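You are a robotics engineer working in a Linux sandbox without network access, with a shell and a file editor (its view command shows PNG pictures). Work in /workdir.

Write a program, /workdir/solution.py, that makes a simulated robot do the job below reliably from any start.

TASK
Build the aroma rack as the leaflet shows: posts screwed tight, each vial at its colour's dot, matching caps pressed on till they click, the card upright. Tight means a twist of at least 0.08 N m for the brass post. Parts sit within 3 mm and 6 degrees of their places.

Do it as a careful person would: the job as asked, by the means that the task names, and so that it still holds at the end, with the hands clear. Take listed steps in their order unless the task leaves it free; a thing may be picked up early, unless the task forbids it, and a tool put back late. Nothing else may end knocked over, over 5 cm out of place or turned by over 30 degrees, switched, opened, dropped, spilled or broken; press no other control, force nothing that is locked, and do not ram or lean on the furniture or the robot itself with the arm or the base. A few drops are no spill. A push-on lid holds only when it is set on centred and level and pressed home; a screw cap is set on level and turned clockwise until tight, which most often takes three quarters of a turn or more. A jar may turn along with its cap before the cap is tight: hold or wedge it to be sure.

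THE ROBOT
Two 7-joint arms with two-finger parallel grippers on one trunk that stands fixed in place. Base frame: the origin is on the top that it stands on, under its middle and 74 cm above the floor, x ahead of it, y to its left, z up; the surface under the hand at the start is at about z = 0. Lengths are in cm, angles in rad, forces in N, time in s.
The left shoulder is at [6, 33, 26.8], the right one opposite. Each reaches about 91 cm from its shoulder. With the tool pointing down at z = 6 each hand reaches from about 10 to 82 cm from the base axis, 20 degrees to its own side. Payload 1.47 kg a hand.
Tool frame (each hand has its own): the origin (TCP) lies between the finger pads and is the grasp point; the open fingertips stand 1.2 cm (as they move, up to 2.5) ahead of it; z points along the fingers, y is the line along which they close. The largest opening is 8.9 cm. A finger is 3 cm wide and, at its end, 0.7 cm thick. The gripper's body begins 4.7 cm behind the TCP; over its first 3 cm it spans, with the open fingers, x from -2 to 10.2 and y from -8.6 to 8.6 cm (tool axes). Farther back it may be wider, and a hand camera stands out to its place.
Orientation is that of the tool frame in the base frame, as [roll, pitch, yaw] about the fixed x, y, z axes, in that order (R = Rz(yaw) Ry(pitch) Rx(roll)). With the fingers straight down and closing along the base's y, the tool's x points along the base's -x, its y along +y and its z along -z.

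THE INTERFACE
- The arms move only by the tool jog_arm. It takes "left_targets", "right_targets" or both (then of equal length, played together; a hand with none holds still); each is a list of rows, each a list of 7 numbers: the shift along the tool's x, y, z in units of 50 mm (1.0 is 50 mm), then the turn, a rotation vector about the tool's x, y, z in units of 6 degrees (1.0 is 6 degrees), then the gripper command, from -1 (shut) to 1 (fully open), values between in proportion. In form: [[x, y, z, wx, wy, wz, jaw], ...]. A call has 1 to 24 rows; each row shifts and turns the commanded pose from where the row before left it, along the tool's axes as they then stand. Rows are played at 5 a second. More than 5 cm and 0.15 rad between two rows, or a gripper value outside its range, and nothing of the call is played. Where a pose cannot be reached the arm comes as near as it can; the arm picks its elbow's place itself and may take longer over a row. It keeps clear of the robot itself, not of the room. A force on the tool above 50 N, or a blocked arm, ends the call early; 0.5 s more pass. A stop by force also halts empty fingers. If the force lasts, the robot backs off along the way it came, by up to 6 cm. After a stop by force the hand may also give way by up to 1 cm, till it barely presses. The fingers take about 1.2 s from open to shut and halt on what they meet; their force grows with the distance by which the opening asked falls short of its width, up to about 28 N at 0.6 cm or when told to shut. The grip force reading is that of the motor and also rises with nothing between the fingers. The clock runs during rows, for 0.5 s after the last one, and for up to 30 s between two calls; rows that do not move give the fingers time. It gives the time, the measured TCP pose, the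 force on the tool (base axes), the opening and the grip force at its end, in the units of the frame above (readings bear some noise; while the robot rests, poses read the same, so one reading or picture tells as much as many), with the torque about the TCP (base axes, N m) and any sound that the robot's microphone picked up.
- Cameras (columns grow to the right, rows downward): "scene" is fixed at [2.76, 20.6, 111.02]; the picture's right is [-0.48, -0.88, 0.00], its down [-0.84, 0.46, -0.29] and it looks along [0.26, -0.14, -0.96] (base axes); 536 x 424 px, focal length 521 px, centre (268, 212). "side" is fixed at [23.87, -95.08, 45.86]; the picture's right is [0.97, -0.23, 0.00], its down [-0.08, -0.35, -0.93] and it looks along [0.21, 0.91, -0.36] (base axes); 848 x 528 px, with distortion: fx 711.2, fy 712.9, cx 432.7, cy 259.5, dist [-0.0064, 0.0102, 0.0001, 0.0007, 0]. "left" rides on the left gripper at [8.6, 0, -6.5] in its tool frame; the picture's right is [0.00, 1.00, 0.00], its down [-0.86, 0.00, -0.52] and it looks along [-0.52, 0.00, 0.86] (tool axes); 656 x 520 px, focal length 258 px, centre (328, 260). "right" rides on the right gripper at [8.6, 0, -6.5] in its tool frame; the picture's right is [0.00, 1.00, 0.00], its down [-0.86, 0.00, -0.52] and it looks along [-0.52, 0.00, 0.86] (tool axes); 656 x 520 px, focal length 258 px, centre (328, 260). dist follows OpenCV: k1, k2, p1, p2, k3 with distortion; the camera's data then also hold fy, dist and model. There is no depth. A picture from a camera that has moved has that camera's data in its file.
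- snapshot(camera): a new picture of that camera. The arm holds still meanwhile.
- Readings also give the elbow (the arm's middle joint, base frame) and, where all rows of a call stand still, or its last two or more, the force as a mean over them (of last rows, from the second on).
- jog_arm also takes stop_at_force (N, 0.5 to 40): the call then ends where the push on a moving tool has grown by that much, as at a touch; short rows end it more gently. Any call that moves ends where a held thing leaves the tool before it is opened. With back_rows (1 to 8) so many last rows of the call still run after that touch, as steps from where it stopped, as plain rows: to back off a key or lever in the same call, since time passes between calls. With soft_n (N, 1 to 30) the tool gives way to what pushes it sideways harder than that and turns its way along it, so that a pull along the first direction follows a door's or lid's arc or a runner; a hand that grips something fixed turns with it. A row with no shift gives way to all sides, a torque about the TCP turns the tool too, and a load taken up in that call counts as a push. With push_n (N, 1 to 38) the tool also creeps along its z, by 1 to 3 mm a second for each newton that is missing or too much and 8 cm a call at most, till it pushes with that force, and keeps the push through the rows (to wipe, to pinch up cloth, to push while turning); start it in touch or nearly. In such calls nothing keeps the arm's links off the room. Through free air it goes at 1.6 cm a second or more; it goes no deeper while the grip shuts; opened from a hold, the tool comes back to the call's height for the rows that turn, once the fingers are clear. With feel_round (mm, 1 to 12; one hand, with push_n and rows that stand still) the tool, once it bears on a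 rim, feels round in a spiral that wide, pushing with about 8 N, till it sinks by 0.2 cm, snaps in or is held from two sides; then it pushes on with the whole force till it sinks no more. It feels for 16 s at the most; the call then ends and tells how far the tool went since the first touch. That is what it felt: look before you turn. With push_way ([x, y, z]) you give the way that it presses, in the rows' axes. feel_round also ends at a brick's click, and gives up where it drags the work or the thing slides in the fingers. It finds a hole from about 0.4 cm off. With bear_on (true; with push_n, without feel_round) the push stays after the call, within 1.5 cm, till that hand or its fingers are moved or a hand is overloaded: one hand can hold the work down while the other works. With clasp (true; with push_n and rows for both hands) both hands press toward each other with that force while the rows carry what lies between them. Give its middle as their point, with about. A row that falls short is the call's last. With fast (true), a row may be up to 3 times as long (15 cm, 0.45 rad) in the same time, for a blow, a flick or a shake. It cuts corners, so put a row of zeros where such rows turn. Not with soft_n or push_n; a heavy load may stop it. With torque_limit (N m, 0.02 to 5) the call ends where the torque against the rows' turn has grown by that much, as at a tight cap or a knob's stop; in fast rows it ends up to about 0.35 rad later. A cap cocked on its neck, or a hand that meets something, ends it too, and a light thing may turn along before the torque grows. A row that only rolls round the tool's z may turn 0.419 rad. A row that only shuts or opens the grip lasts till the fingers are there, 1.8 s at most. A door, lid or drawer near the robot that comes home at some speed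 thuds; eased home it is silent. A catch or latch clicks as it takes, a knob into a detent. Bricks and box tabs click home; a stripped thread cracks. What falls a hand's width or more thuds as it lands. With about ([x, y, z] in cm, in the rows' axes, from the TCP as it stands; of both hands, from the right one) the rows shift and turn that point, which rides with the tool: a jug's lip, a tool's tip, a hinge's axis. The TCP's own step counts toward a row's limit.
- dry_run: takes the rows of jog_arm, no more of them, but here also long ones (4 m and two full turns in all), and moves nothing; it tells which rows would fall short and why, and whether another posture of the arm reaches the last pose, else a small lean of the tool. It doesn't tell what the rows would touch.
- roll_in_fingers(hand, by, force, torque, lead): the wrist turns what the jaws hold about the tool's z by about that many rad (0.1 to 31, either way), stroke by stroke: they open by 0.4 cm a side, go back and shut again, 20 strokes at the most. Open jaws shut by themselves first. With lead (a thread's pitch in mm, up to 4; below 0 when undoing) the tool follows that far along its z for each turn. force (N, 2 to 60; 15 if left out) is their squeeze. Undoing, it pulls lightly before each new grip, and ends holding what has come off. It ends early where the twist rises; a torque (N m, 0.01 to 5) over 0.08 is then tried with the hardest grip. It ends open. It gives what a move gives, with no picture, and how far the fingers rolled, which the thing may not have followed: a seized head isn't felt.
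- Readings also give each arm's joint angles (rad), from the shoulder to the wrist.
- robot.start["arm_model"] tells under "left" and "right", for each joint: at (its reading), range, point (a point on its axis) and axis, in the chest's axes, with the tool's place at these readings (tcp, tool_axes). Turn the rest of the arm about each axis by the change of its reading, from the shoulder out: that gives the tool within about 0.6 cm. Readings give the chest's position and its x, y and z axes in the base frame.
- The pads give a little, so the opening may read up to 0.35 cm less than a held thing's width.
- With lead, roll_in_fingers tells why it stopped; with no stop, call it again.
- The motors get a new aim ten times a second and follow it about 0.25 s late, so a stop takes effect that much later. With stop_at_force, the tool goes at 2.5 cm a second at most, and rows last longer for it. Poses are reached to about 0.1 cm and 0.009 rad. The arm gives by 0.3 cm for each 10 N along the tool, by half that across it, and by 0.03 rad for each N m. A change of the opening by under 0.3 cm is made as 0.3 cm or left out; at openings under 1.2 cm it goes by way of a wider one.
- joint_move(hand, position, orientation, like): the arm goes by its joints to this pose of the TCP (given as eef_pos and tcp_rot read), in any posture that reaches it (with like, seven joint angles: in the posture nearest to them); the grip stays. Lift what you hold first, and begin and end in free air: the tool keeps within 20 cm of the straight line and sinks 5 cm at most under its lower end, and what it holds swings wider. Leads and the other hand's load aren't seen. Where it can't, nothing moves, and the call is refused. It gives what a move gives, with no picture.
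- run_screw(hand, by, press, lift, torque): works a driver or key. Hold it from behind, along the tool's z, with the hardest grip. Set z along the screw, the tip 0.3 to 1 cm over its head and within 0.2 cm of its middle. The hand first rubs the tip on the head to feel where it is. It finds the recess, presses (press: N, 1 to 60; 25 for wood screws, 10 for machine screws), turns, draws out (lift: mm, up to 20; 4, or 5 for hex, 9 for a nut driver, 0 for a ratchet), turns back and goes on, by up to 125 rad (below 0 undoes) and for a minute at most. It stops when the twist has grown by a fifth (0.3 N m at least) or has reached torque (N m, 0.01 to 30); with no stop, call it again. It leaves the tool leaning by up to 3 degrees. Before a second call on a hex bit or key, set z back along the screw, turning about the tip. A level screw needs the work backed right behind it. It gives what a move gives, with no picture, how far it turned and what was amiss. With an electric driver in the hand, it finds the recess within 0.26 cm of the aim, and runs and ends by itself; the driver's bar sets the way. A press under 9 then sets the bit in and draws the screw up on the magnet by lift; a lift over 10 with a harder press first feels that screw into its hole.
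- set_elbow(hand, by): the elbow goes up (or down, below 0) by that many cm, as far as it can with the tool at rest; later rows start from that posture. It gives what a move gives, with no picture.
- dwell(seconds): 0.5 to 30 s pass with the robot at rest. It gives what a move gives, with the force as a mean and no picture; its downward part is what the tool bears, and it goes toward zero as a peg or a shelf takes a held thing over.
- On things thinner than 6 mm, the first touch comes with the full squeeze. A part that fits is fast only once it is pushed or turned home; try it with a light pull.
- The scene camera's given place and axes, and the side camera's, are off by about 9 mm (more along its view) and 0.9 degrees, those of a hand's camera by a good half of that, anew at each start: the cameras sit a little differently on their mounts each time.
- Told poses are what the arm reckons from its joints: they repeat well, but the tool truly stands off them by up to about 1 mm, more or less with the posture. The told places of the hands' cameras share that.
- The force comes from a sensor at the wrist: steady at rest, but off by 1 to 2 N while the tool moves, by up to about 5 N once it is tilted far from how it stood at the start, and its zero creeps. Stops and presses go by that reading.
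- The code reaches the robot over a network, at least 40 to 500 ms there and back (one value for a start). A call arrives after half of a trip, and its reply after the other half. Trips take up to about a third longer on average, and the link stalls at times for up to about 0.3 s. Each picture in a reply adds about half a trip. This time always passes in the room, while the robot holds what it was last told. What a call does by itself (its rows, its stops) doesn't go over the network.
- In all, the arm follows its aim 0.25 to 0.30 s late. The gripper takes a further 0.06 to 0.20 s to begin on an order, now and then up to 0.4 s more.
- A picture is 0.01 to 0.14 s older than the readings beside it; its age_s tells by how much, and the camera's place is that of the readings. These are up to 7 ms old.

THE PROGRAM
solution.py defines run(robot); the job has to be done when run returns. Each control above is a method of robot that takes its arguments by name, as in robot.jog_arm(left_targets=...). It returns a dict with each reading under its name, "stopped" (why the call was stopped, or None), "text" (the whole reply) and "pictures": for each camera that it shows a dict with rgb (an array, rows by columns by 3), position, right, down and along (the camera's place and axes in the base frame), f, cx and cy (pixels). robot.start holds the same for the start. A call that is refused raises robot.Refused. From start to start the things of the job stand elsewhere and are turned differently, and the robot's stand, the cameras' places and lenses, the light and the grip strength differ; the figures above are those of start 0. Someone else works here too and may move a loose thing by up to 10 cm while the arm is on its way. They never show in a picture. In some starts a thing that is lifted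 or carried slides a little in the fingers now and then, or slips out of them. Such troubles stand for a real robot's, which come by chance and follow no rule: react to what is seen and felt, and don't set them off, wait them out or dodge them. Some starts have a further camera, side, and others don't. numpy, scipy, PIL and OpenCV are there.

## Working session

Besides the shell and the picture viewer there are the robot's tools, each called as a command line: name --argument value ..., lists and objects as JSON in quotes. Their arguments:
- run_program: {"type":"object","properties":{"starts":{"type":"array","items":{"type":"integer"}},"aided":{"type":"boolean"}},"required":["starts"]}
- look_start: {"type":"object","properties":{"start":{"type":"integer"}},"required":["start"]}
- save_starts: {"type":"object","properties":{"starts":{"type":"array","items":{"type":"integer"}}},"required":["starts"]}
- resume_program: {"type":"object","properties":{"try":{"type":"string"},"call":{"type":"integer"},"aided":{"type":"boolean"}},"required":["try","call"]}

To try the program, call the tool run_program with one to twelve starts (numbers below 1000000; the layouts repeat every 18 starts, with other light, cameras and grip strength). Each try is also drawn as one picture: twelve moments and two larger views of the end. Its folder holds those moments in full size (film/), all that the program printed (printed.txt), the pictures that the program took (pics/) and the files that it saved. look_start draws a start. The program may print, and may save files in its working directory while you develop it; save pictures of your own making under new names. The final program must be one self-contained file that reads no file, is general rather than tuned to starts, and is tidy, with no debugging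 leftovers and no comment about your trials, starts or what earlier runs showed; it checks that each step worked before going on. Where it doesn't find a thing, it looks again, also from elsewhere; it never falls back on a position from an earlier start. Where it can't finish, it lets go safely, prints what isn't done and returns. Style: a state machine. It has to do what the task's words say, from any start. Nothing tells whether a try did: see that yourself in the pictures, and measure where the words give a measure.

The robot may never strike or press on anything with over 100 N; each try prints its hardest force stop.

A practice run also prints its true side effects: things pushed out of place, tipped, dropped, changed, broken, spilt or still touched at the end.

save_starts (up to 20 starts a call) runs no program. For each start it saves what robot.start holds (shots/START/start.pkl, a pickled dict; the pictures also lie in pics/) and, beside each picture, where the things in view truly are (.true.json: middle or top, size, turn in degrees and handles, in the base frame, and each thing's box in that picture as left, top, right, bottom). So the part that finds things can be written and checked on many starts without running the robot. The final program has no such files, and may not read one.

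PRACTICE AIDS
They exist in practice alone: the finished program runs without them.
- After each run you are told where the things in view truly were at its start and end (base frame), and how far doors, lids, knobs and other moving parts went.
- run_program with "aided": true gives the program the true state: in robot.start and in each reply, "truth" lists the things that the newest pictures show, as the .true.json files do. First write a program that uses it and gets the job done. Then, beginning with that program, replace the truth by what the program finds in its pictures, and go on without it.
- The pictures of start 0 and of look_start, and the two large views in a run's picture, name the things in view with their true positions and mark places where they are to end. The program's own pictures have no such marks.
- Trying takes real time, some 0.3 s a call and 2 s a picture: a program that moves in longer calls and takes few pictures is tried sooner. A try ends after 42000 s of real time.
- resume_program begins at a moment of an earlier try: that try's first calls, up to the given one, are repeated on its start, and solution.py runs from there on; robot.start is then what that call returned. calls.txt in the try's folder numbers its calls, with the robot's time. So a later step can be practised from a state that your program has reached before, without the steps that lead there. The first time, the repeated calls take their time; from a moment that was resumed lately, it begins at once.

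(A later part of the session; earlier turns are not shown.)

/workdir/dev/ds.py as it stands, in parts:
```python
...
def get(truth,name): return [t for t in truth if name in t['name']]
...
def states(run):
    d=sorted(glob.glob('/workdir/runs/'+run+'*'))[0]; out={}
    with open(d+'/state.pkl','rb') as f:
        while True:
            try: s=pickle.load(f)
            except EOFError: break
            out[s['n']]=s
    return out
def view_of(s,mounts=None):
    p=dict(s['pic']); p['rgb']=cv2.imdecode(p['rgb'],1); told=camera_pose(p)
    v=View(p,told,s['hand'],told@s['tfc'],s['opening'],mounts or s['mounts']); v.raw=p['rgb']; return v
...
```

```bash
cd /workdir; cat src/g_find.py
```

```text
# ---------------------------------------------------------------------------------------------
# Finding the parts in pictures
# ---------------------------------------------------------------------------------------------

TABLE_LOW, TABLE_HIGH = np.array([-14.0, -68.0]), np.array([76.0, 70.0])
PIN_CONTRAST, HOLLOW_SHADE, FILLING = 12.0, 0.16, np.linspace(1.2, 4.0, 6)
# Steps along, up and about a fallen part from which it is fitted again.
RESTARTS = np.array([(x, 0, z, 0, lean, 0) for x, z, lean in (
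    (0, 0, 0), (0.6, 0, 0), (-0.6, 0, 0), (0, 0.6, 0), (0, -0.6, 0), (0, 0, 0.25), (0, 0, -0.25))], float)
MOUNT_DOUBT = np.array([0.3, 0.3, 0.8, 0.01, 0.01, 0.01])
# Radius, lower and upper end of the coloured stretch of the round parts.
PAINTED = {"post": (POST_RADIUS, 0, POST_SHOULDER), "vial": (VIAL_RADIUS, *BAND), "cap": (CAP_RADIUS, 0, CAP_RIM)}


class TopView:
    """A patch of the table as a grid, on which pictures are laid out as if seen from above."""

    def __init__(self, low=TABLE_LOW, high=TABLE_HIGH, step=0.15):
        self.low, self.step = np.maximum(low, TABLE_LOW), step
        axes = [np.arange(a, max(b, a + 1), step) for a, b in zip(self.low, np.minimum(high, TABLE_HIGH))]
        self.points = np.stack(np.meshgrid(*axes, [0.0], indexing="ij"), -1)[:, :, 0].astype(np.float32)

    def lay(self, view, image, height):
        """The image on the grid at that height, and how much each cell of it is worth."""
        frame = view.frame.astype(np.float32)
        offsets = self.points - frame[:3, 3]
        offsets[..., 2] += height
        local = cv2.transform(offsets, frame[:3, :3].T)
        pixels = view.centre.astype(np.float32) + view.focus * local[..., :2] / np.maximum(local[..., 2:], 0.1)
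        steepness = -offsets[..., 2] / np.sqrt(np.einsum("ijk,ijk->ij", offsets, offsets))
        worth = view.read(view.clear, pixels / 8) * np.clip(5 * (steepness - 0.5), 0, 1)
        return view.read(image, pixels), worth * cv2.inRange(pixels, (4, 4), tuple(view.size - 5.0)) / 255

    def edge_field(self, views, height):
        """The edges that the views agree on at that height, as doubled angles of their normals."""
        field, total = 0.0, 0.0
        for view in views:
            lab, worth = self.lay(view, view.lab, height)
            dx, dy = (cv2.Sobel(lab, -1, *order, scale=1 / 8) for order in ((0, 1), (1, 0)))
            xx, yy, xy = ((a * b).sum(-1) for a, b in ((dx, dx), (dy, dy), (dx, dy)))
            field = field + np.dstack([xx - yy, 2 * xy]) * (worth / (xx + yy + 1.5 ** 2))[..., None]
            total = total + worth
        return field / np.maximum(total, min(len(views), 1.5))[..., None]

    def match(self, field, outline, yaw=0.0):
        """For each cell, how well the edges follow a flat outline that is centred on it."""
        cells = np.round((outline.points @ turn(EZ * yaw).T)[:, :2] / self.step).astype(int)
        angles = 2 * (np.arctan2(outline.tangents[:, 1], outline.tangents[:, 0]) + yaw)
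        half = np.abs(cells).max(0)
        result = 0.0
        for channel, weights in enumerate((np.cos(angles), np.sin(angles))):
            kernel = np.zeros(2 * half + 1, np.float32)
            np.add.at(kernel, tuple((cells + half).T), -weights / len(cells))
            result = result + cv2.filter2D(field[..., channel], -1, kernel, borderType=cv2.BORDER_CONSTANT)
        return result

    def rings(self, field, radius):
        return self.match(field, Outline([], 0.1).circles(radius, [0], 0, 0))

    def peaks(self, scores, count, apart=1.2, least=0.0):
        size = 2 * round(apart / self.step) + 1
        tops = (scores >= cv2.dilate(scores, np.ones((size, size), np.uint8))) & (scores > least)
        return self.points[tops][np.argsort(-scores[tops])[:count]].astype(float)

    def read(self, scores, points):
        cells = ((points[..., :2] - self.low) / self.step)[..., ::-1].astype(np.float32)
        return cv2.remap(scores, cells, None, cv2.INTER_LINEAR)

    def rows(self, combs, count, yaws):
        """Poses at which rows of five circles, given as (ring scores, sideways offset), fit best."""
        middles = self.peaks(combs[0][0], 60)
        if not len(middles):
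            return []
        along = np.array([level(yaw) for yaw in yaws])
        scores = np.mean([np.sqrt(np.maximum(self.read(cv2.dilate(rings, None), middles[:, None] + x * along
                                                       + y * np.cross(EZ, along)), 0))
                          for rings, y in combs for x in HOLES], 0)
        return [(scores[index].max(), flat_pose(*middles[index], yaws[scores[index].argmax()]))
                for index in np.argsort(-scores.max(1))[:count]]

    def colour_map(self, views, colour, height):
        """How much the views agree on seeing the colour at that height over each cell."""
        agreed, total = 0.0, 0.0
        for view in views:
            layer, worth = self.lay(view, view.likeness(colour), height)
            agreed, total = agreed + layer * worth, total + worth
        return agreed / np.maximum(total, 0.7)


def patch_around(point, reach):
    return TopView(point[:2] - reach, point[:2] + reach)


def middle_of(part, frame=None):
    frame = part.pose if frame is None else frame
    return apply(frame, EZ * HEIGHTS[part.kind] / 2)


def is_fallen(part):
    return part.kind in PAINTED and abs(part.pose[2, 2]) < 0.97


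def nearest_views(views, point, count, hiders=()):
    views = [view for view in views if view.shows(point[None], hiders, 12)[0]]
    return sorted(views, key=lambda view: length(view.frame[:3, 3] - point))[:count]


def doubt_of(shift, rise, lean, spin):
    return np.array([shift, shift, rise, lean, lean, spin])


def fit_lying(outline, frame, middle, views, reaches, hiders=(), rise=0.3, lean=0.15):
    """Fits a round part that lies on its side, or leans on a low edge."""
    pivot = flat_pose(*middle, heading(frame[:3, 2]))
    return fit(outline, frame, views, np.array([0.6, 0.6, rise, 1e-3, lean, 0.25]), reaches, pivot, hiders)


def colour_share(part, frame, views, hiders=(), colour=None):
    """How much of the part's coloured stretch has its colour, if the part were at that pose."""
    radius, low, high = PAINTED[part.kind]
    outward = np.array([level(angle) for angle in np.arange(16) * math.pi / 8])
    shares = np.array([0.2, 0.4, 0.6, 0.8])
    points = (radius * outward + np.multiply.outer(low + shares * (high - low), EZ)[:, None]).reshape(-1, 3)
    normals = np.tile(outward, (4, 1))
    if part.kind != "vial":
        points = np.vstack([points, 0.7 * radius * outward + high * EZ, 0.7 * radius * outward])
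        normals = np.vstack([normals, np.tile(EZ, (16, 1)), np.tile(-EZ, (16, 1))])
    points, normals, found = apply(frame, points), normals @ frame[:3, :3].T, []
    for view in views:
        shown = view.shows(points, hiders) & ((unit(view.frame[:3, 3] - points) * normals).sum(1) > 0.25)
        if shown.any():
            image = view.likeness(colour or part.colour or "brass")
            found += list(view.read(image, view.project(points[shown])[None])[0])
    return float(np.mean(found)) if len(found) >= 4 else None


def find_board(views):
    """Matches the board's edges and rings; beyond its end lies warmer wood, unlike beyond the table's."""
    top, outline = TopView(step=0.25), Outline([], 1.0).rectangle(BOARD, 0, 0, BOARD_TOP)
    field, warmth = top.edge_field(views, BOARD_TOP), cv2.blur(top.colour_map(views, "warm", BOARD_TOP), (9, 90))
    rings = cv2.dilate(top.rings(top.edge_field(views, BOARD_TOP + RING_HEIGHT), RING_RADIUS), None, iterations=2)
    beyond, within = (top.read(warmth, top.points - (BOARD[1] / 2 + step) * EY) for step in (2.5, -2.5))
    likely = (np.abs(top.points[..., 0] - 33) < 14) & (np.abs(top.points[..., 1]) < 20)
    scores = {}
    for yaw in np.arange(-6, 6.1, 0.5) * DEG:
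        ringed = sum(top.read(rings, top.points + turn(EZ * yaw) @ (x, y, 0)) for x, y in BOARD_RINGS)
        scores[yaw] = likely * (top.match(field, outline, yaw) + 0.2 * ringed + np.minimum(beyond - within, 0.04))
    yaw = max(scores, key=lambda angle: scores[angle].max())
    note("board", scores[yaw].max(), np.where(np.abs(top.points[..., 1] - top.points.reshape(-1, 3)[scores[yaw].argmax()][1]) > 3, scores[yaw], 0).max())
    frame = flat_pose(*top.points.reshape(-1, 3)[scores[yaw].argmax()], yaw)
    frame = fit(outline, frame, views, doubt_of(0.5, 1e-3, 1e-4, 0.01))
    return frame if support(outline, frame, views)[0] > 0.15 else None


def find_base(views, world, top):
    """Looks in each view by itself, so that the cameras need not be calibrated yet."""
    guesses, outline = [], OUTLINES["base" if world.rail.seat is None else "rack"]
    for view in views:
        field = top.edge_field([view], BASE[2] + 0.5)
        dots, yaws = top.rings(field, 0.8), np.arange(360) * DEG
        if world.rail.seat is None:
            rows = top.rows([(top.rings(field, HOLE_RADIUS), 0.0), (dots, DOT_Y - ROW_Y)], 2, yaws)
        else:
            rows = [(score, frame @ flat_pose(x, 0, 0, yaw) @ pose((0, ROW_Y - DOT_Y, 0)))
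                    for score, frame in top.rows([(dots, 0.0)], 1, yaws) for x in HOLES[1:4] for yaw in (0, math.pi)]
        guesses += [(score, frame, view) for score, frame in rows]
    found = []
    for _, frame, view in sorted(guesses, key=lambda guess: -guess[0])[:5 if world.rail.seat is None else 18]:
        frame = fit(outline, frame @ pose((-ROW_X, -ROW_Y, 0.5)), [view], doubt_of(1.0, 0.6, 0.06, 0.05))
        score, amount = support(outline, frame, [view])
        if score > 0.45 and amount > 0.4 and dot_colours(frame, [view]):
            found.append((score * min(amount, 0.8), frame))
    return max(found, key=lambda entry: entry[0])[1] if found else None


def dot_colours(base, views):
    """The colours of the dots, from the plain end of the base to its card slot; None if unclear."""
    ring = np.array([0.35 * level(angle) for angle in range(6)])
    points = apply(base, (ring + np.array([(ROW_X + x, DOT_Y, DOT_Z) for x in HOLES])[:, None]).reshape(-1, 3))
    table = np.zeros((5, 5))
    for view in views:
        shown = view.shows(points)
        for index, colour in enumerate(COLOURS):
            values = view.read(view.likeness(colour), view.project(points)[None])[0] * shown
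            table[:, index] += values.reshape(5, -1).mean(1)
    rows, columns = linear_sum_assignment(-table)
    return [COLOURS[index] for index in columns] if np.sort(table[rows, columns])[1] > 0.4 else None


def bedded(part, frame, world):
    """A flat part's pose, with the fit's small errors of height and tilt taken out."""
    under = apply(frame, COVERS[part.kind][:, :3]) - COVERS[part.kind][:, 3:] * EZ
    floors, floor = world.floor(under), float(world.floor(frame[:3, 3]))
    if floors.max() == floor and np.abs(under[:, 2] - floor).max() < 0.4:
        return pose((*frame[:2, 3], floor), align(frame[:3, 2], EZ) @ frame[:3, :3])
    return shifted(frame, max(0.0, (floors - under[:, 2]).max()) * EZ)


def find_rail(views, world, top):
    """Looks in all views together, then in each by itself, which also finds a rail that leans on something."""
    outline, hiders, found = OUTLINES["rail"], world.things([world.rail]), []
    pockets = apply(world.base.pose, [(ROW_X + x, ROW_Y, 0) for x in HOLES])
    free = np.all([np.linalg.norm((top.points - pocket)[..., :2], axis=-1) > 1.5 for pocket in pockets], 0)
    starts = [(world.base.pose @ world.free_seats(world.rail)[0], views)]
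    for group in [views] + [[view] for view in nearest_views(views, top.points.mean((0, 1)), 4)]:
        for floor in (BOARD_TOP, 0.4, 0.0, 2.0, BOARD_TOP + BASE[2]):
            rings = top.rings(top.edge_field(group, floor + RAIL[2]), HOLE_RADIUS) * free
            rows = top.rows([(rings, 0.0)], 2, np.arange(180) * DEG)
            starts += [(shifted(frame, floor * EZ), group) for _, frame in rows]
        while starts:
            frame, seen_in = starts.pop()
            near = nearest_views(views, frame[:3, 3], 5) or views
            if seen_in is not views:
                frame = fit(outline, frame, seen_in, doubt_of(1.0, 1.0, 0.1, 0.05), WIDE[2:], hiders=hiders)
            frame = fit(outline, frame, near, doubt_of(1.0, 0.4, 0.05, 0.05), hiders=hiders)
            score, amount = support(outline, frame, near, hiders)
            sunk = bedded(world.rail, frame, world)[2, 3] - frame[2, 3] > 0.5
            found.append((0.0 if sunk else score * min(1, amount / 0.6), frame))
        score, frame = max(found, key=lambda entry: entry[0])
        if score > 0.7:
            break
    return bedded(world.rail, frame, world) if score > 0.45 else None


def fit_card_in_slot(slot, views, hiders, across=0.06):
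    """Fits the card in a slot, in which it has play to lean: how well that holds, and its pose."""
    doubt, found = np.array([0.15, across, 0.02, 0.05, 0.003, 0.012]), []
    for angle in symmetric(0, 2.5, 5):
        frame = fit(OUTLINES["card"], slot @ pose(rotation=turn(EX * angle * DEG)), views, doubt, NEAR, slot, hiders)
        score, amount = support(OUTLINES["card"], frame, views, hiders)
        found.append((score * min(1, amount / 0.3), frame))
    return max(found, key=lambda entry: entry[0])


def find_card(views, world, top):
    """Looks for the card upright in its stand or its slot, and else wherever it may have fallen."""
    hiders, found = world.things([world.card]), [(0.35, None)]
    for slot in world.card_slots():
        near = nearest_views(views, apply(slot, 7 * EZ), 4)
        found += [fit_card_in_slot(slot, near, hiders)] if near else []
    if max(score for score, _ in found) < 0.55:
        found += find_fallen_card(views, world, top)
    return max(found, key=lambda entry: entry[0])[1]


def dot_rows(view, top):
    """Poses, as (score, pose), at which a level card would show its row of dots where the view has one."""
    yaws, rows = np.arange(0, 360, 4) * DEG, []
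    steps = np.multiply.outer(CARD_DOTS[:, 2] - CARD_DOTS[2, 2], [level(yaw) for yaw in yaws])
    for height in (0.3, 1.4, 3.4, 6.0, 9.0, 12.5):
        maps = [cv2.blur(top.colour_map([view], colour, height), (3, 3)) for colour in HUES]
        middles = top.peaks(maps[2], 8, 0.5, 0.1)
        if len(middles):
            scores = np.mean([np.sqrt(top.read(image, middles[:, None] + step)) for image, step in zip(maps, steps)], 0)
            middle, yaw = np.unravel_index(scores.argmax(), scores.shape)
            rows.append((scores.max(), lying_pose(middles[middle] + height * EZ, yaws[yaw]) @ pose(-CARD_DOTS[2])))
    return [row for row in rows if row[0] > 0.62]


def find_fallen_card(views, world, top):
    """Poses, as (score, pose), of a card that lies or leans; its y points up."""
    outline, hiders, found = OUTLINES["dotted card"], world.things([world.card]), []
    rows = [(score, frame, view) for view in views for score, frame in dot_rows(view, top)]
    for _, start, view in sorted(rows, key=lambda row: -row[0])[:4]:
        pivot, near = start @ pose(CARD_DOTS[2]), nearest_views(views, apply(start, CARD_DOTS[2]), 4) or [view]
        for pitch, roll in itertools.product(symmetric(0, 15, 35), symmetric(0, 20)):
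            frame = pivot @ pose(rotation=turn(np.array([pitch, 0, roll]) * DEG)) @ pose(-CARD_DOTS[2])
            frame = fit(outline, frame, [view], doubt_of(1.0, 1.5, 0.15, 0.1), WIDE[2:], pose(pivot[:3, 3]), hiders)
            frame = fit(outline, frame, near, doubt_of(0.5, 0.5, 0.05, 0.03), NEAR, pose(pivot[:3, 3]), hiders)
            score, amount = support(outline, frame, near, hiders)
            found.append((score * min(1, amount / 0.35), frame))
    return [(score, laid_flat(frame, world)) for score, frame in found if score > 0.45]


def laid_flat(frame, world):
    """The card's pose, with the fit's small errors taken out where it lies flat on something."""
    under = apply(frame, COVERS["card"][:, :3] - CARD[1] / 2 * EY)
    floor = world.floor(under).max()
    if np.abs(under[:, 2] - floor).max() > 0.25:
        return frame
    return pose((*frame[:2, 3], floor + CARD[1] / 2), align(frame[:3, 1], EZ) @ frame[:3, :3])


def pin_evidence(frame, views, hiders):
    """Above zero if a thin pin stands out where the post's pose puts it, below if none does."""
    axis, found = apply(frame, np.outer(np.linspace(POST_SHOULDER + 0.3, PIN_TOP + 0.1, 6), EZ)), []
    for view in views:
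        across = unit(np.cross(frame[:3, 2], view.frame[:3, 3] - axis[0]))
        points = axis[:, None] + np.outer((-0.6, -0.25, 0, 0.25, 0.6), across)
        shown = view.shows(points.reshape(-1, 3), [*hiders, SHAPES["post"][0].moved(frame)]).reshape(-1, 5).all(1)
        lab = view.read(view.lab, view.project(points))[shown]
        found += list(np.linalg.norm(lab[:, 1:4, None] - lab[:, None, ::4], axis=-1).min(2).mean(1) / PIN_CONTRAST - 1)
    return sum(found) / (len(found) + 4)


def filling_evidence(frame, views, hiders):
    """Above zero if the speckled filling is where the vial's pose puts it, below if it is not."""
    points, found = apply(frame, np.outer(FILLING, EZ)), []
    for view in views:
        speckles = view.read(view.likeness("speckled"), view.project(points)[None])[0]
        found += list(2 * speckles[view.shows(points, hiders)] - 1)
    return sum(found) / (len(found) + 4)


def hollow_evidence(frame, views, hiders):
    """Above zero if the cap's dark hollow and its plain top are where the pose puts them, below if not."""
    outward, found = np.array([level(angle) for angle in np.arange(20) * math.pi / 10]), []
    for view in views:
        sight = view.frame[:3, 3] - apply(frame, EZ * CAP_HEIGHT / 2)
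        facing = unit(sight) @ frame[:3, 2]
        end = EZ * (CAP_HEIGHT - 0.07 if facing > 0 else 0.07)
        points = apply(frame, outward[:, None] * [[CAP_BORE + 0.12], [CAP_BORE - 0.2]] + end)
        shown = view.shows(points.reshape(-1, 3), hiders).reshape(-1, 2).all(1)
        if shown.sum() > 10 and abs(facing) > 0.3 and length(sight) < 32:
            rim, inside = view.read(view.lab, view.project(points))[shown, :, 0].T + 8
            found.append(-facing * np.clip(np.median(np.log(rim / inside)) / HOLLOW_SHADE - 1, -0.6, 1.5))
    return sum(found) / (len(found) + 0.2)


END_EVIDENCE = {"post": pin_evidence, "vial": filling_evidence, "cap": hollow_evidence}


def end_for_end(part, frame):
    """The round part's pose with its ends swapped about the middle of its coloured stretch."""
    return frame @ pose(EZ * (CAP_HEIGHT if part.kind == "cap" else sum(PAINTED[part.kind][1:])), turn(EY * math.pi))


def merit(part, frame, views, hiders, outline=None, by_colour=False):
    """How well the views bear out that the part is at that pose, from 0 to 1.

    Glare or shade may hide a colour, so clear edges count without it, unless parts are told apart by colour.
    """
    score, amount = support(outline or OUTLINES[part.kind], frame, views, hiders)
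    if part.kind in PAINTED:
        share = colour_share(part, frame, views, hiders)
        score *= min(1, max(0.7 if share is None else share / 0.4, 0 if by_colour else (score - 0.4) / 0.25))
    if part.kind == "cap":
        score *= np.clip(0.9 + 0.1 * frame[2, 2] + 2 * hollow_evidence(frame, views, hiders), 0.1, 1)
    return score * min(1, amount / 0.3)


def colour_spots(part, views, world, top, heights):
    """The places, each at one of the heights over the floor, where the views agree best on the part's colour."""
    floor, layers = world.floor(top.points), []
    for height in heights:
        scores = top.colour_map(views, part.colour or "brass", floor + height)
        if part.colour == "black":
            scores = scores - cv2.GaussianBlur(scores, (0, 0), 2.5 / top.step)
        layers.append(cv2.GaussianBlur(scores, (0, 0), 0.7 / top.step) - 0.02 * (height - heights[0]))
    spots = top.peaks(np.max(layers, 0), 30, 1.0, 0.15)
    if not len(spots):
        return spots
    best = np.argmax([top.read(layer, spots[None])[0] for layer in layers], 0)
    return free_spots(spots, world, [part], np.array(heights)[best])


def free_spots(spots, world, parts, height):
    """The spots, raised to that height over the floor, that nothing else is known to take up."""
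    spots = spots * (1, 1, 0) + np.multiply.outer(world.floor(spots) + height, EZ)
    solids = [solid for part in world.parts if part not in parts for solid in part.solids()]
    return spots[np.min([solid.distance(spots) for solid in solids + world.room() + world.frame], 0) > 0.3]


def find_standing(parts, views, world, top):
    """Poses at which round parts of one kind may stand; a cap may do so on its head."""
    kind, hiders = parts[0].kind, world.things(parts)
    radius, low, high = PAINTED[kind]
    rings = top.rings(top.edge_field(views, world.floor(top.points) + high), radius)
    spots = list(free_spots(top.peaks(rings, 40, 1.0, 0.15), world, parts, high)[:3 + len(parts)])
    spots += [spot for part in parts for spot in colour_spots(part, views, world, top, [(low + high) / 2])[:3]]
    if kind == "vial":
        spots = list(free_spots(apply(world.board, [(*cup, 0) for cup in BOARD_CUPS]), world, parts, high)) + spots
    starts = [flat_pose(*spot[:2], float(world.floor(spot))) for spot in spots]
    frames = []
    for start in starts + [world.base.pose @ seat for part in parts for seat in world.free_seats(part)]:
        near = nearest_views(views, apply(start, high * EZ), 4)
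        if near and all(length(frame[:3, 3] - start[:3, 3]) > 0.6 for frame in frames):
            frames.append(fit(OUTLINES[kind], start, near, doubt_of(0.6, 0.02, 0.01, 1e-3), NEAR, hiders=hiders))
    return frames + [end_for_end(parts[0], frame) for frame in frames if kind == "cap"]


def fallen_guesses(part, spot, views, world):
    """Poses about the spot, lying or leaning, that put the part's colours where the views show them."""
    radius, low, high = PAINTED[part.kind]
    middle, colour = (low + high) / 2, part.colour or "brass"
    inside = [(x - middle, y) for x in np.linspace(low + 0.2, high - 0.2, 5) for y in (0.2 - radius, radius - 0.2)]
    around = [(x, 1.75 * y) for x, y in inside] + [(low - middle - 0.7, y) for y in (-0.5, 0, 0.5)]
    pin = [(high - middle + x, 0) for x in (0.4, 0.9) if part.kind == "post"]
    probes = [(colour, 1.0, inside + pin), (colour, -0.6, around)]
    if part.kind == "vial":
        probes.append(("speckled", 0.6, [(x - middle, y) for x in FILLING for y in (-0.5, 0.5)]))
    axes = np.array([level(yaw * DEG) * math.cos(lean * DEG) + EZ * math.sin(lean * DEG)
                     for lean in (0, 15, -15, 30, -30, 48, -48) for yaw in range(0, 360, 12)])
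    centres = spot + np.mgrid[-1.2:1.3:0.3, -1.2:1.3:0.3, -0.5:0.6:0.5].reshape(3, -1).T
    ends = centres[:, None, None] + np.array([[-middle], [high - middle]]) * axes[:, None]
    hover = (ends[..., 2] - world.floor(ends)).min(-1) - radius * np.hypot(axes[:, 0], axes[:, 1])
    scores = np.minimum(hover + 0.45, 0) - 0.03 * np.abs(hover) - 0.08 * np.abs(axes[:, 2])
    for view in views:
        across = unit(np.cross(axes, view.frame[:3, 3] - spot))
        for name, weight, places in probes:
            offsets = view.project(spot + np.array(places) @ np.stack([axes, across], 1)) - view.project(spot)
            values = view.read(view.likeness(name), view.project(centres)[:, None] + offsets.reshape(-1, 2))
            scores += weight / len(views) * values.reshape(*scores.shape, -1).mean(-1)
    best, chosen, alike = scores.max(0), [], 0.82 if part.kind == "cap" else 0.95
    for index in np.argsort(-best):
        if best[index] > best.max() - 0.15 and all(abs(axes[index] @ axes[other]) < alike for other in chosen):
            chosen.append(index)
    return [axis_pose(centres[scores[:, index].argmax()] - middle * axes[index], axes[index]) for index in chosen[:12]]


def rested(part, frame, world):
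    """The pose in which a round part that lies about there comes to rest on table, board and base."""
    stations = np.linspace(0, HEIGHTS[part.kind], 29)
    radii = np.max([np.where(stations <= 2 * solid.half[2] + 0.15, solid.half[0], 0) for solid in SHAPES[part.kind]], 0)
    stations -= HEIGHTS[part.kind] / 2
    middle, along = middle_of(part, frame), level(heading(frame[:3, 2]))
    leans = np.arange(-36, 36.1, 0.5) * DEG
    floors = world.floor(middle + np.outer(stations, along))
    heights = (floors + np.outer(1 / np.cos(leans), radii) - np.outer(np.sin(leans), stations)).max(1)
    best = np.argmin(heights + np.sin(leans) * (radii ** 2 @ stations) / (radii ** 2).sum())
    axis = along * math.cos(leans[best]) + EZ * math.sin(leans[best])
    return axis_pose(np.array([*middle[:2], heights[best]]) + stations[0] * axis, axis)


def best_fallen(part, starts, views, world, hiders):
    """Fits a fallen part from several guesses, at rest on the floor and free, and keeps the pose that explains most."""
    outline, centre = OUTLINES["open cap" if part.kind == "cap" else part.kind], EZ * sum(PAINTED[part.kind][1:]) / 2

    def fits(frame):
        options = [(rested(part, frame, world), 0.04)] + [(frame, 0.3)] * (len(views) > 1)
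        return [fit_lying(outline, start, apply(start, centre), views, NEAR, hiders, rise, rise / 2)
                for start, rise in options]

    def evidence(frame):
        score, amount = support(outline, frame, views, hiders)
        hover = middle_of(part, frame)[2] - middle_of(part, rested(part, frame, world))[2]
        return ((score - 0.3) * amount / len(views) + 0.18 * END_EVIDENCE[part.kind](frame, views, hiders)
                - 0.06 * min(abs(hover), 1) + 0.4 * min(hover + 0.1, 0))

    frame = max([found for start in starts for found in fits(start)], key=evidence)
    if support(outline, frame, views, hiders)[0] > 0.3:
        pivot = flat_pose(*apply(frame, centre), heading(frame[:3, 2]))
        starts = [pivot @ twist(step) @ inverse(pivot) @ frame for step in RESTARTS]
        frame = max([frame] + [found for start in starts for found in fits(start)], key=evidence)
    other = max(fits(end_for_end(part, frame)), key=evidence)
    return other if evidence(other) > evidence(frame) + 0.02 else frame


def find_fallen(parts, views, world, top):
    """Poses at which round parts of one kind and colour may lie or lean."""
    part, hiders, frames = parts[0], world.things(parts), []
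    for spot in colour_spots(part, views, world, top, PAINTED[part.kind][0] + np.arange(4.0))[:4 + 2 * len(parts)]:
        near = nearest_views(views, spot, 4)
        if near:
            frames.append(best_fallen(part, fallen_guesses(part, spot, near, world), near, world, hiders))
    return frames


def allot(parts, frames, views, world):
    """Gives each part the pose that suits it best, if any does; no two parts share a place."""
    hiders = world.things(parts)
    options = [(merit(part, frame, nearest_views(views, middle_of(part, frame), 4, hiders), hiders, by_colour=True),
                part, frame) for part in parts for frame in frames]
    found = {}
    for score, part, frame in sorted(options, key=lambda option: -option[0]):
        apart = all(length(middle_of(part, frame) - middle_of(other, found[other][1])) > 1.4 for other in found)
        if score > 0.1 and part not in found and apart:
            found[part] = score, frame
    return found
```

```bash
cd /workdir; cat dev/mkres.py; cat src/d_plan.py | sed -n 30,181p; sed -n 22,60p src/b_arm.py; for r in 031 032 033 034 035 036 037 038 039 040 041 043; do d=$(ls -d runs/${r}_*); echo "$d $(grep -a DROP $d/log.txt 2>/dev/null| cut -c1-90) :: $(tail -1 $d/printed.txt)"; done
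```

```text
# mkres.py TAIL RUN... : builds solution.py with the states before the card step embedded
from ds import *
import base64,re,subprocess,zlib
start=pickle.load(open('/workdir/data/3.world','rb'))[1]; emb={'start':{k:start[k] for k in ('arm_model','chest position')},'states':[]}
for run in sys.argv[2:]:
    m=re.search(r'\[(\d+) (\d+)s p(\d+)\] PLAN card',open(f'/workdir/runs/{run}/log.txt').read()); n,t,p=map(int,m.groups())
    S=states(run); st=S[p]; tfc={s['hand']:s['tfc'] for s in S.values()}
    seats=dict(st['seats']); seats['black cap']=seats['black cap'] if seats['black cap'] is not None else None
    nxt=S[p+1]
    emb['states'].append(dict(t=t,mounts=st['mounts'],tfc=tfc,board=nxt['board'],poses=nxt['poses'],seats=nxt['seats'],q=st['q']))
    print(run,n)
open('/workdir/dev/_tail.py','w').write("\nimport base64,zlib\nEMB=pickle.loads(zlib.decompress(base64.b64decode(%r)))\n"%base64.b64encode(zlib.compress(pickle.dumps(emb)))+open(sys.argv[1]).read())
subprocess.run(['/workdir/dev/build.sh','dev/_tail.py'])

class Planner:
    """Finds postures and ways that keep an arm, its hand and its load clear of everything."""

    def __init__(self, start, world):
        chest = np.array(start["chest position"], float)
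        self.arms = {hand: Arm(start["arm_model"][hand], chest) for hand in HANDS}
        self.world, self.columns = world, []
        for arm in self.arms.values():
            x, y, _ = arm.foot
            world.feet += [cylinder(FOOT_RADIUS + 0.1, 1.4, x, y), box((6, 6.4, 5), x - 6.7, y, 1.2)]
            self.columns.append(cylinder(COLUMN_RADIUS, 20, x, y))
        world.frame += self.columns
        self.random = np.random.default_rng(0)
        posture, arm = np.array([start["left_joint angles"]], float), self.arms["left"]
        spheres = np.vstack([arm.spheres(posture)[0], place_spheres(arm.tool(posture)[0], hand_spheres(OPEN))])
        world.least_y = max(world.least_y, (spheres[:, 1] + spheres[:, 3]).max() - 58.9)

    def hand_gaps(self, tools, opening, without=()):
        """The hand's gaps to the ground and to everything else that stands still."""
        spheres = place_spheres(tools, hand_spheres(opening))
        others = np.minimum(clearance(self.world.things(without), spheres, 2.0),
                            clearance(self.world.frame + self.world.room(), spheres, 3.0) - 0.7)
        return clearance(self.world.ground(), spheres, 2.0), others

    def arm_gap(self, hand, postures, opening, other=PARKED):
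        """What is left of the margins between the arm and the robot, the room and the things."""
        arm, other_arm = self.arms[hand], self.arms[OTHER[hand]]
        links = arm.spheres(postures)
        gripper = hand_spheres(opening)
        gripper = np.vstack([gripper[gripper[:, 3] > 0.6], (0, 0, 1, 1.8)])
        wrist, gripper = links[:, arm.link_of >= 5], place_spheres(arm.tool(postures), gripper)
        far = np.concatenate([wrist, gripper], 1)
        moving = np.concatenate([links[:, (arm.link_of > 1) & (arm.link_of < 5)], far], 1)
        opposite = np.vstack([other_arm.spheres(other[None])[0],
                              apply(other_arm.tool(other[None])[0], [(3, 0, -5)]).ravel().tolist() + [10]])

        def least(a, b):
            apart = np.linalg.norm(a[:, :, None, :3] - b[:, None, :, :3], axis=-1)
            return (apart - a[:, :, None, 3] - b[:, None, :, 3]).min((1, 2))

        return np.min([
            clearance(self.world.room(), moving) - 1.5,
            clearance(self.world.ground() + self.world.things(), links[:, arm.link_of >= 3]) - 1.5,
            clearance(self.columns, wrist) - 3.9, clearance(self.columns, gripper) - 2.6,
            clearance(MAST, moving) - 1.5, least(far, links[:, arm.link_of <= 2]) - 2.6,
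            least(moving, opposite[None]) - 3.2], 0)

    def postures(self, hand, ways, opening):
        """Follows each way (a row of tool poses) with the arm: the first posture and its cost."""
        arm = self.arms[hand]
        best, costs = np.zeros((len(ways), 7)), np.full(len(ways), np.inf)
        for style in POSTURE_STYLES:
            todo = np.flatnonzero(costs > 1.0)
            if not len(todo):
                break
            seeds = arm.guess(ways[todo, 0])
            seeds[:, [0, 2, 4]] += style
            first, good = arm.solve(ways[todo, 0], seeds, 24, 0.14, 0.0 if any(style) else 0.3)
            chain = [first]
            for step in range(1, ways.shape[1]):
                posture, arrived = arm.solve(ways[todo, step], chain[-1], 8, 0.03)
                good &= arrived & (np.abs(posture - chain[-1]).max(1) < 0.6)
                chain.append(posture)
            if not good.any():
                continue
            todo, chain = todo[good], np.stack(chain, 1)[good]
            free = self.arm_gap(hand, chain.reshape(-1, 7), opening).reshape(len(todo), -1).min(1)
            slack = np.minimum(chain - arm.low, arm.high - chain).min(1)
            cost = (3 * np.maximum(0, 0.25 - slack).sum(1) + 2 * np.maximum(0, 0.6 - slack[:, 6])
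                    + 0.3 * np.abs(chain[:, 0, 2]) + 0.15 * np.abs(chain[:, 0, 4])
                    + 2 * np.maximum(0, 0.25 - np.abs(chain[:, :, 5]).min(1))
                    + 0.3 * np.maximum(0, 3 - free) + 3 * (free < 0.55))
            cost[free < 0] = np.inf
            better = cost < costs[todo]
            best[todo[better]], costs[todo[better]] = chain[better, 0], cost[better]
        return best, costs

    def travel_gap(self, hand, postures, opening, load, other):
        """What is left of the wider margins that hold while the arm travels."""
        spheres, without = hand_spheres(opening), ()
        if load is not None:
            part, in_hand = load
            spheres, without = np.vstack([spheres, place_spheres(in_hand, COVERS[part.kind])]), (part,)
        spheres = place_spheres(self.arms[hand].tool(postures), spheres)
        solids = self.world.ground() + self.world.things(without) + self.world.frame + self.world.room()
        return np.minimum(clearance(solids, spheres, 3.0) - 2.5,
                          self.arm_gap(hand, postures, opening, other) - 1.5)

    def is_free(self, hand, a, b, *state):
        """Whether a straight joint move keeps the margins that its ends have, or leads out of a tight spot."""
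        shares = np.linspace(0, 1, 3 + int(np.abs(b - a).max() / 0.04))
        line = a + shares[:, None] * (b - a)
        needed = max(min(*self.travel_gap(hand, np.array([a, b]), *state), 0) - 0.3, -2.4)
        for postures in (line[::6], line):
            gaps = self.travel_gap(hand, postures, *state)
            if (gaps < np.minimum(needed, np.maximum.accumulate(gaps) - 0.05)).any():
                return False
        return True

    def route(self, hand, start, goal, trail, *state):
        """Postures to pass on straight joint moves from start to goal; the trail is how the arm came to the start."""
        nodes, checked = np.array([start, goal]), {}

        def is_free(leg):
            if leg not in checked:
                checked[leg] = self.is_free(hand, *nodes[list(leg)], *state)
            return checked[leg]

        if is_free((0, 1)):
            return self.split(hand, nodes)
        for extra in self.stopovers(hand, nodes, trail, *state):
            nodes = np.vstack([nodes, extra])
            spans = np.abs((nodes - nodes[:, None]) * JOINT_WEIGHTS).max(-1) + 0.5
            while len(checked) < MOST_LEGS:
                spans[tuple(zip(*(leg for leg, free in checked.items() if not free)))] = np.inf
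                before, chain = dijkstra(spans, indices=0, return_predecessors=True)[1], [1]
                while chain[0] > 0:
                    chain.insert(0, before[chain[0]])
                if chain[0] < 0:
                    break
                if all(map(is_free, sorted(zip(chain, chain[1:]), key=min))):
                    return self.split(hand, nodes[chain])
        raise NoWay(f"the {hand} arm has no free way")

    def stopovers(self, hand, ends, trail, *state):
        """Batches of free postures: first along the trail and above the ends, then ever wider around the line."""
        arm, least = self.arms[hand], min(self.travel_gap(hand, ends, *state).min(), 0)
        tools = np.array([shifted(tool, shift) for tool in arm.tool(ends) for shift in (
            6 * EZ, 14 * EZ, 12 * EZ + 10 * EX, 10 * unit(tool[:3, 3] - arm.foot) + 5 * EZ)])
        postures, tightest = np.vstack([arm.solve(tools, np.repeat(ends, 4, 0), 10, 0.15)[0], *trail[-3:]]), -2.0
        for spread in (0.25, 0.4, 0.55, 0.7, 0.85) * 4:
            free = self.travel_gap(hand, postures, *state) > max(least, tightest) - 0.05
            yield postures[free & (np.abs(postures[:, [1, 5]]).min(1) > SINGULAR)]
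            postures = ends[0] + self.random.random((16, 1)) * (ends[1] - ends[0])
            postures += self.random.normal(0, spread, postures.shape)
            postures[::2, 2] = 0.5 - postures[::2, 0]
            postures, tightest = np.clip(postures, arm.low + 0.2, arm.high - 0.2), -0.6

    def split(self, hand, postures):
        """Halves each leg until the tool keeps close to a straight line on it."""
        result = []
        for a, b in zip(postures, postures[1:]):
            shares = np.linspace(0, 1, 13)[:, None]
            places = self.arms[hand].tool(a + shares * (b - a))[:, :3, 3]
            off_line = np.linalg.norm(places - places[0] - shares * (places[-1] - places[0]), axis=1).max()
            sinking = min(places[0, 2], places[-1, 2]) - places[:, 2].min()
            middles = a + shares[[6, 5, 7, 4, 8]] * (b - a)
            middle = middles[np.argmax(np.minimum(np.abs(middles[:, 1]), SINGULAR))]
            result += self.split(hand, [a, middle, b]) if off_line > 16 or sinking > 3.5 else [b]
        return result

def reach_of_tips(opening):
    """How far the fingertips stand ahead of the TCP: they swing on 5.5 cm links."""
    return math.sqrt(5.5 ** 2 - (opening / 2 - 0.89) ** 2) - 3.01


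def hand_spheres(opening):
    """Spheres (x, y, z, radius) that cover gripper and camera in the tool frame."""
    tip, pad = reach_of_tips(opening), opening / 2
    finger = [(x, pad + 0.32, tip - back, 0.33) for x in np.linspace(-1.2, 1.2, 5)
              for back in (0.33, 0.8, 1.3)]
    finger += [(x, pad + y, tip - 0.05, 0.05) for x in (-1.45, 1.45) for y in (0.05, 0.6)]
    finger += [(x, pad + 1.1, tip - 1.65, 0.15) for x in (-1.4, -0.5, 0.5, 1.4)]
    finger += [(x, pad + 0.62, tip - back, 0.65) for x in (-0.95, 0, 0.95) for back in (2.1, 3, 3.9)]
    finger += [(0, pad + 1.3, tip - 5.2, 1.4), (0, pad + 2.9, tip - 6.3, 1.2),
               (0, pad + 3.9, tip - 7.2, 1.1)]
    spheres = finger + [(x, -y, z, r) for x, y, z, r in finger]
    spheres += [(x, y, -6.1, 1.5) for x in (-1.2, 1.2) for y in (-3.7, -1.25, 1.25, 3.7)]
    spheres += [(0, y, z, 3.7) for y in (-1.7, 1.7) for z in (-9.5, -13)]
    spheres += [(8.8, y, -6.9, 1.9) for y in (-0.6, 0.6)] + [(6.6, 0, -8.4, 1.0), (4.6, 0, -9.8, 1.0)]
    return np.array(spheres)


class Arm:
    """Kinematics of one arm; every method takes a batch of postures or poses."""

    def __init__(self, model, chest):
        self.zero = np.array(model["at"], float)
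        self.low, self.high = np.array(model["range"], float).T
        self.point = np.array(model["point"], float) + chest
        self.axis = unit(model["axis"])
        axes = Rotation.from_matrix(np.array(model["tool_axes"], float).T).as_matrix()
        self.tcp = pose(np.array(model["tcp"], float) + chest, axes)
        self.cross = np.array([np.cross(axis, -np.eye(3)) for axis in self.axis])
        links = self.links(np.zeros((1, 7)))[0]
        self.point = np.array([apply(f, p) for f, p in zip(links, self.point)])
        self.axis = np.array([f[:3, :3] @ a for f, a in zip(links, self.axis)])
        self.cross = np.array([np.cross(axis, -np.eye(3)) for axis in self.axis])
        self.tcp, self.zero = links[7] @ self.tcp, np.zeros(7)
        self.foot = self.point[0] * (1, 1, 0)
runs/031_start396 [12 1090s p2] DROP lift 3.6 [ 43.13 -20.    15.87] [{'name': 'key card', 'centre': [42.9,  :: The aroma rack is built.
runs/032_start396 [13 1094s p2] DROP move 0.5 z 21 [30.88  6.11 23.01] [{'name': 'key card', 'centre': [36.6 :: The aroma rack is built.
runs/033_start399  :: <run_path>.Lost: the card is not at its place
runs/034_start403 [12 1243s p2] DROP move 0.3 z 20 [ 36.32 -33.44  21.9 ] [{'name': 'key card', 'centre': [4 :: Not done (the rail cannot be gripped): rail.
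runs/035_start411 [12 1008s p2] DROP move 0.6 z 22 [30.99  8.9  23.51] [{'name': 'key card', 'centre': [38.0 :: The aroma rack is built.
runs/036_start396 [13 1094s p2] DROP move 0.5 z 22 [30.73  6.55 23.94] [{'name': 'key card', 'centre': [28.6 :: Not done (the card cannot be gripped): card.
runs/037_start411 [12 1008s p2] DROP move 0.5 z 20 [33.18  4.21 22.3 ] [{'name': 'key card', 'centre': [43.4 :: The aroma rack is built.
runs/038_start396  :: <run_path>.Trouble: the right hand was stopped: stopped in row 5 (right hand): the held thing left the tool; the commanded pose is now the measured one
runs/039_start396 [13 1092s p2] DROP move 0.3 z 19 [35.59 -4.13 21.1 ] [{'name': 'key card', 'centre': [33.8 :: The aroma rack is built.
runs/040_start411 [12 1007s p2] DROP move 0.2 z 19 [38.16 -6.13 20.68] [{'name': 'key card', 'centre': [44.4 :: The aroma rack is built.
runs/041_start396 [13 1093s p2] DROP move 0.3 z 19 [35.61 -4.19 21.16] [{'name': 'key card', 'centre': [40.6 :: The aroma rack is built.
runs/043_start396  :: 
```

```bash
cd /workdir; cat > dev/t70.py <<'E'
from ds import *
S=states('047_start469')
for n in (168,169,170,171,172,173):
    s=S[n]; t=get(s['truth'],'card'); print(n,s['hand'],t, s['poses']['card'] if n in (170,173) else '')
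v=view_of(S[170]); print(v.tool, S[170]['board'])
E
cd dev; python t70.py
```

```text
168 right [{'name': 'key card', 'centre': [36.3, -24.2, 1.9], 'size': [7.0, 0.3, 9.0], 'yaw': -90.0, 'tilt': 102, 'foot_top_z': [0.9, 3.0]}] 
169 left [{'name': 'key card', 'centre': [36.3, -24.2, 1.9], 'size': [7.0, 0.3, 9.0], 'yaw': -90.0, 'tilt': 102, 'foot_top_z': [0.9, 3.0]}] 
170 left [{'name': 'key card', 'centre': [36.3, -24.2, 1.9], 'size': [7.0, 0.3, 9.0], 'yaw': -90.0, 'tilt': 102, 'foot_top_z': [0.9, 3.0]}] [[  0.    -0.2   -0.98  40.7 ]
 [ -1.    -0.01  -0.   -24.23]
 [ -0.     0.98  -0.2    2.9 ]
 [  0.     0.     0.     1.  ]]
171 left [{'name': 'key card', 'centre': [36.6, -21.3, 1.7], 'size': [7.0, 0.3, 9.0], 'yaw': -89.0, 'tilt': 90, 'foot_top_z': [0.9, 2.6]}] 
172 left [{'name': 'key card', 'centre': [36.6, -21.3, 1.7], 'size': [7.0, 0.3, 9.0], 'yaw': -89.0, 'tilt': 90, 'foot_top_z': [0.9, 2.6]}] 
173 left [{'name': 'key card', 'centre': [36.6, -21.3, 1.7], 'size': [7.0, 0.3, 9.0], 'yaw': -89.0, 'tilt': 90, 'foot_top_z': [0.9, 2.6]}] [[  0.02   0.    -1.    41.02]
 [ -0.98   0.21  -0.02 -21.32]
 [  0.21   0.98   0.01   1.75]
 [  0.     0.     0.     1.  ]]
[[  0.98   0.     0.2   36.03]
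 [  0.01  -1.    -0.   -24.24]
 [  0.2    0.    -0.98   3.84]
 [  0.     0.     0.     1.  ]] [[ 1.    0.01  0.   29.27]
 [-0.01  1.    0.    1.26]
 [-0.   -0.    1.    0.  ]
 [ 0.    0.    0.    1.  ]]
```

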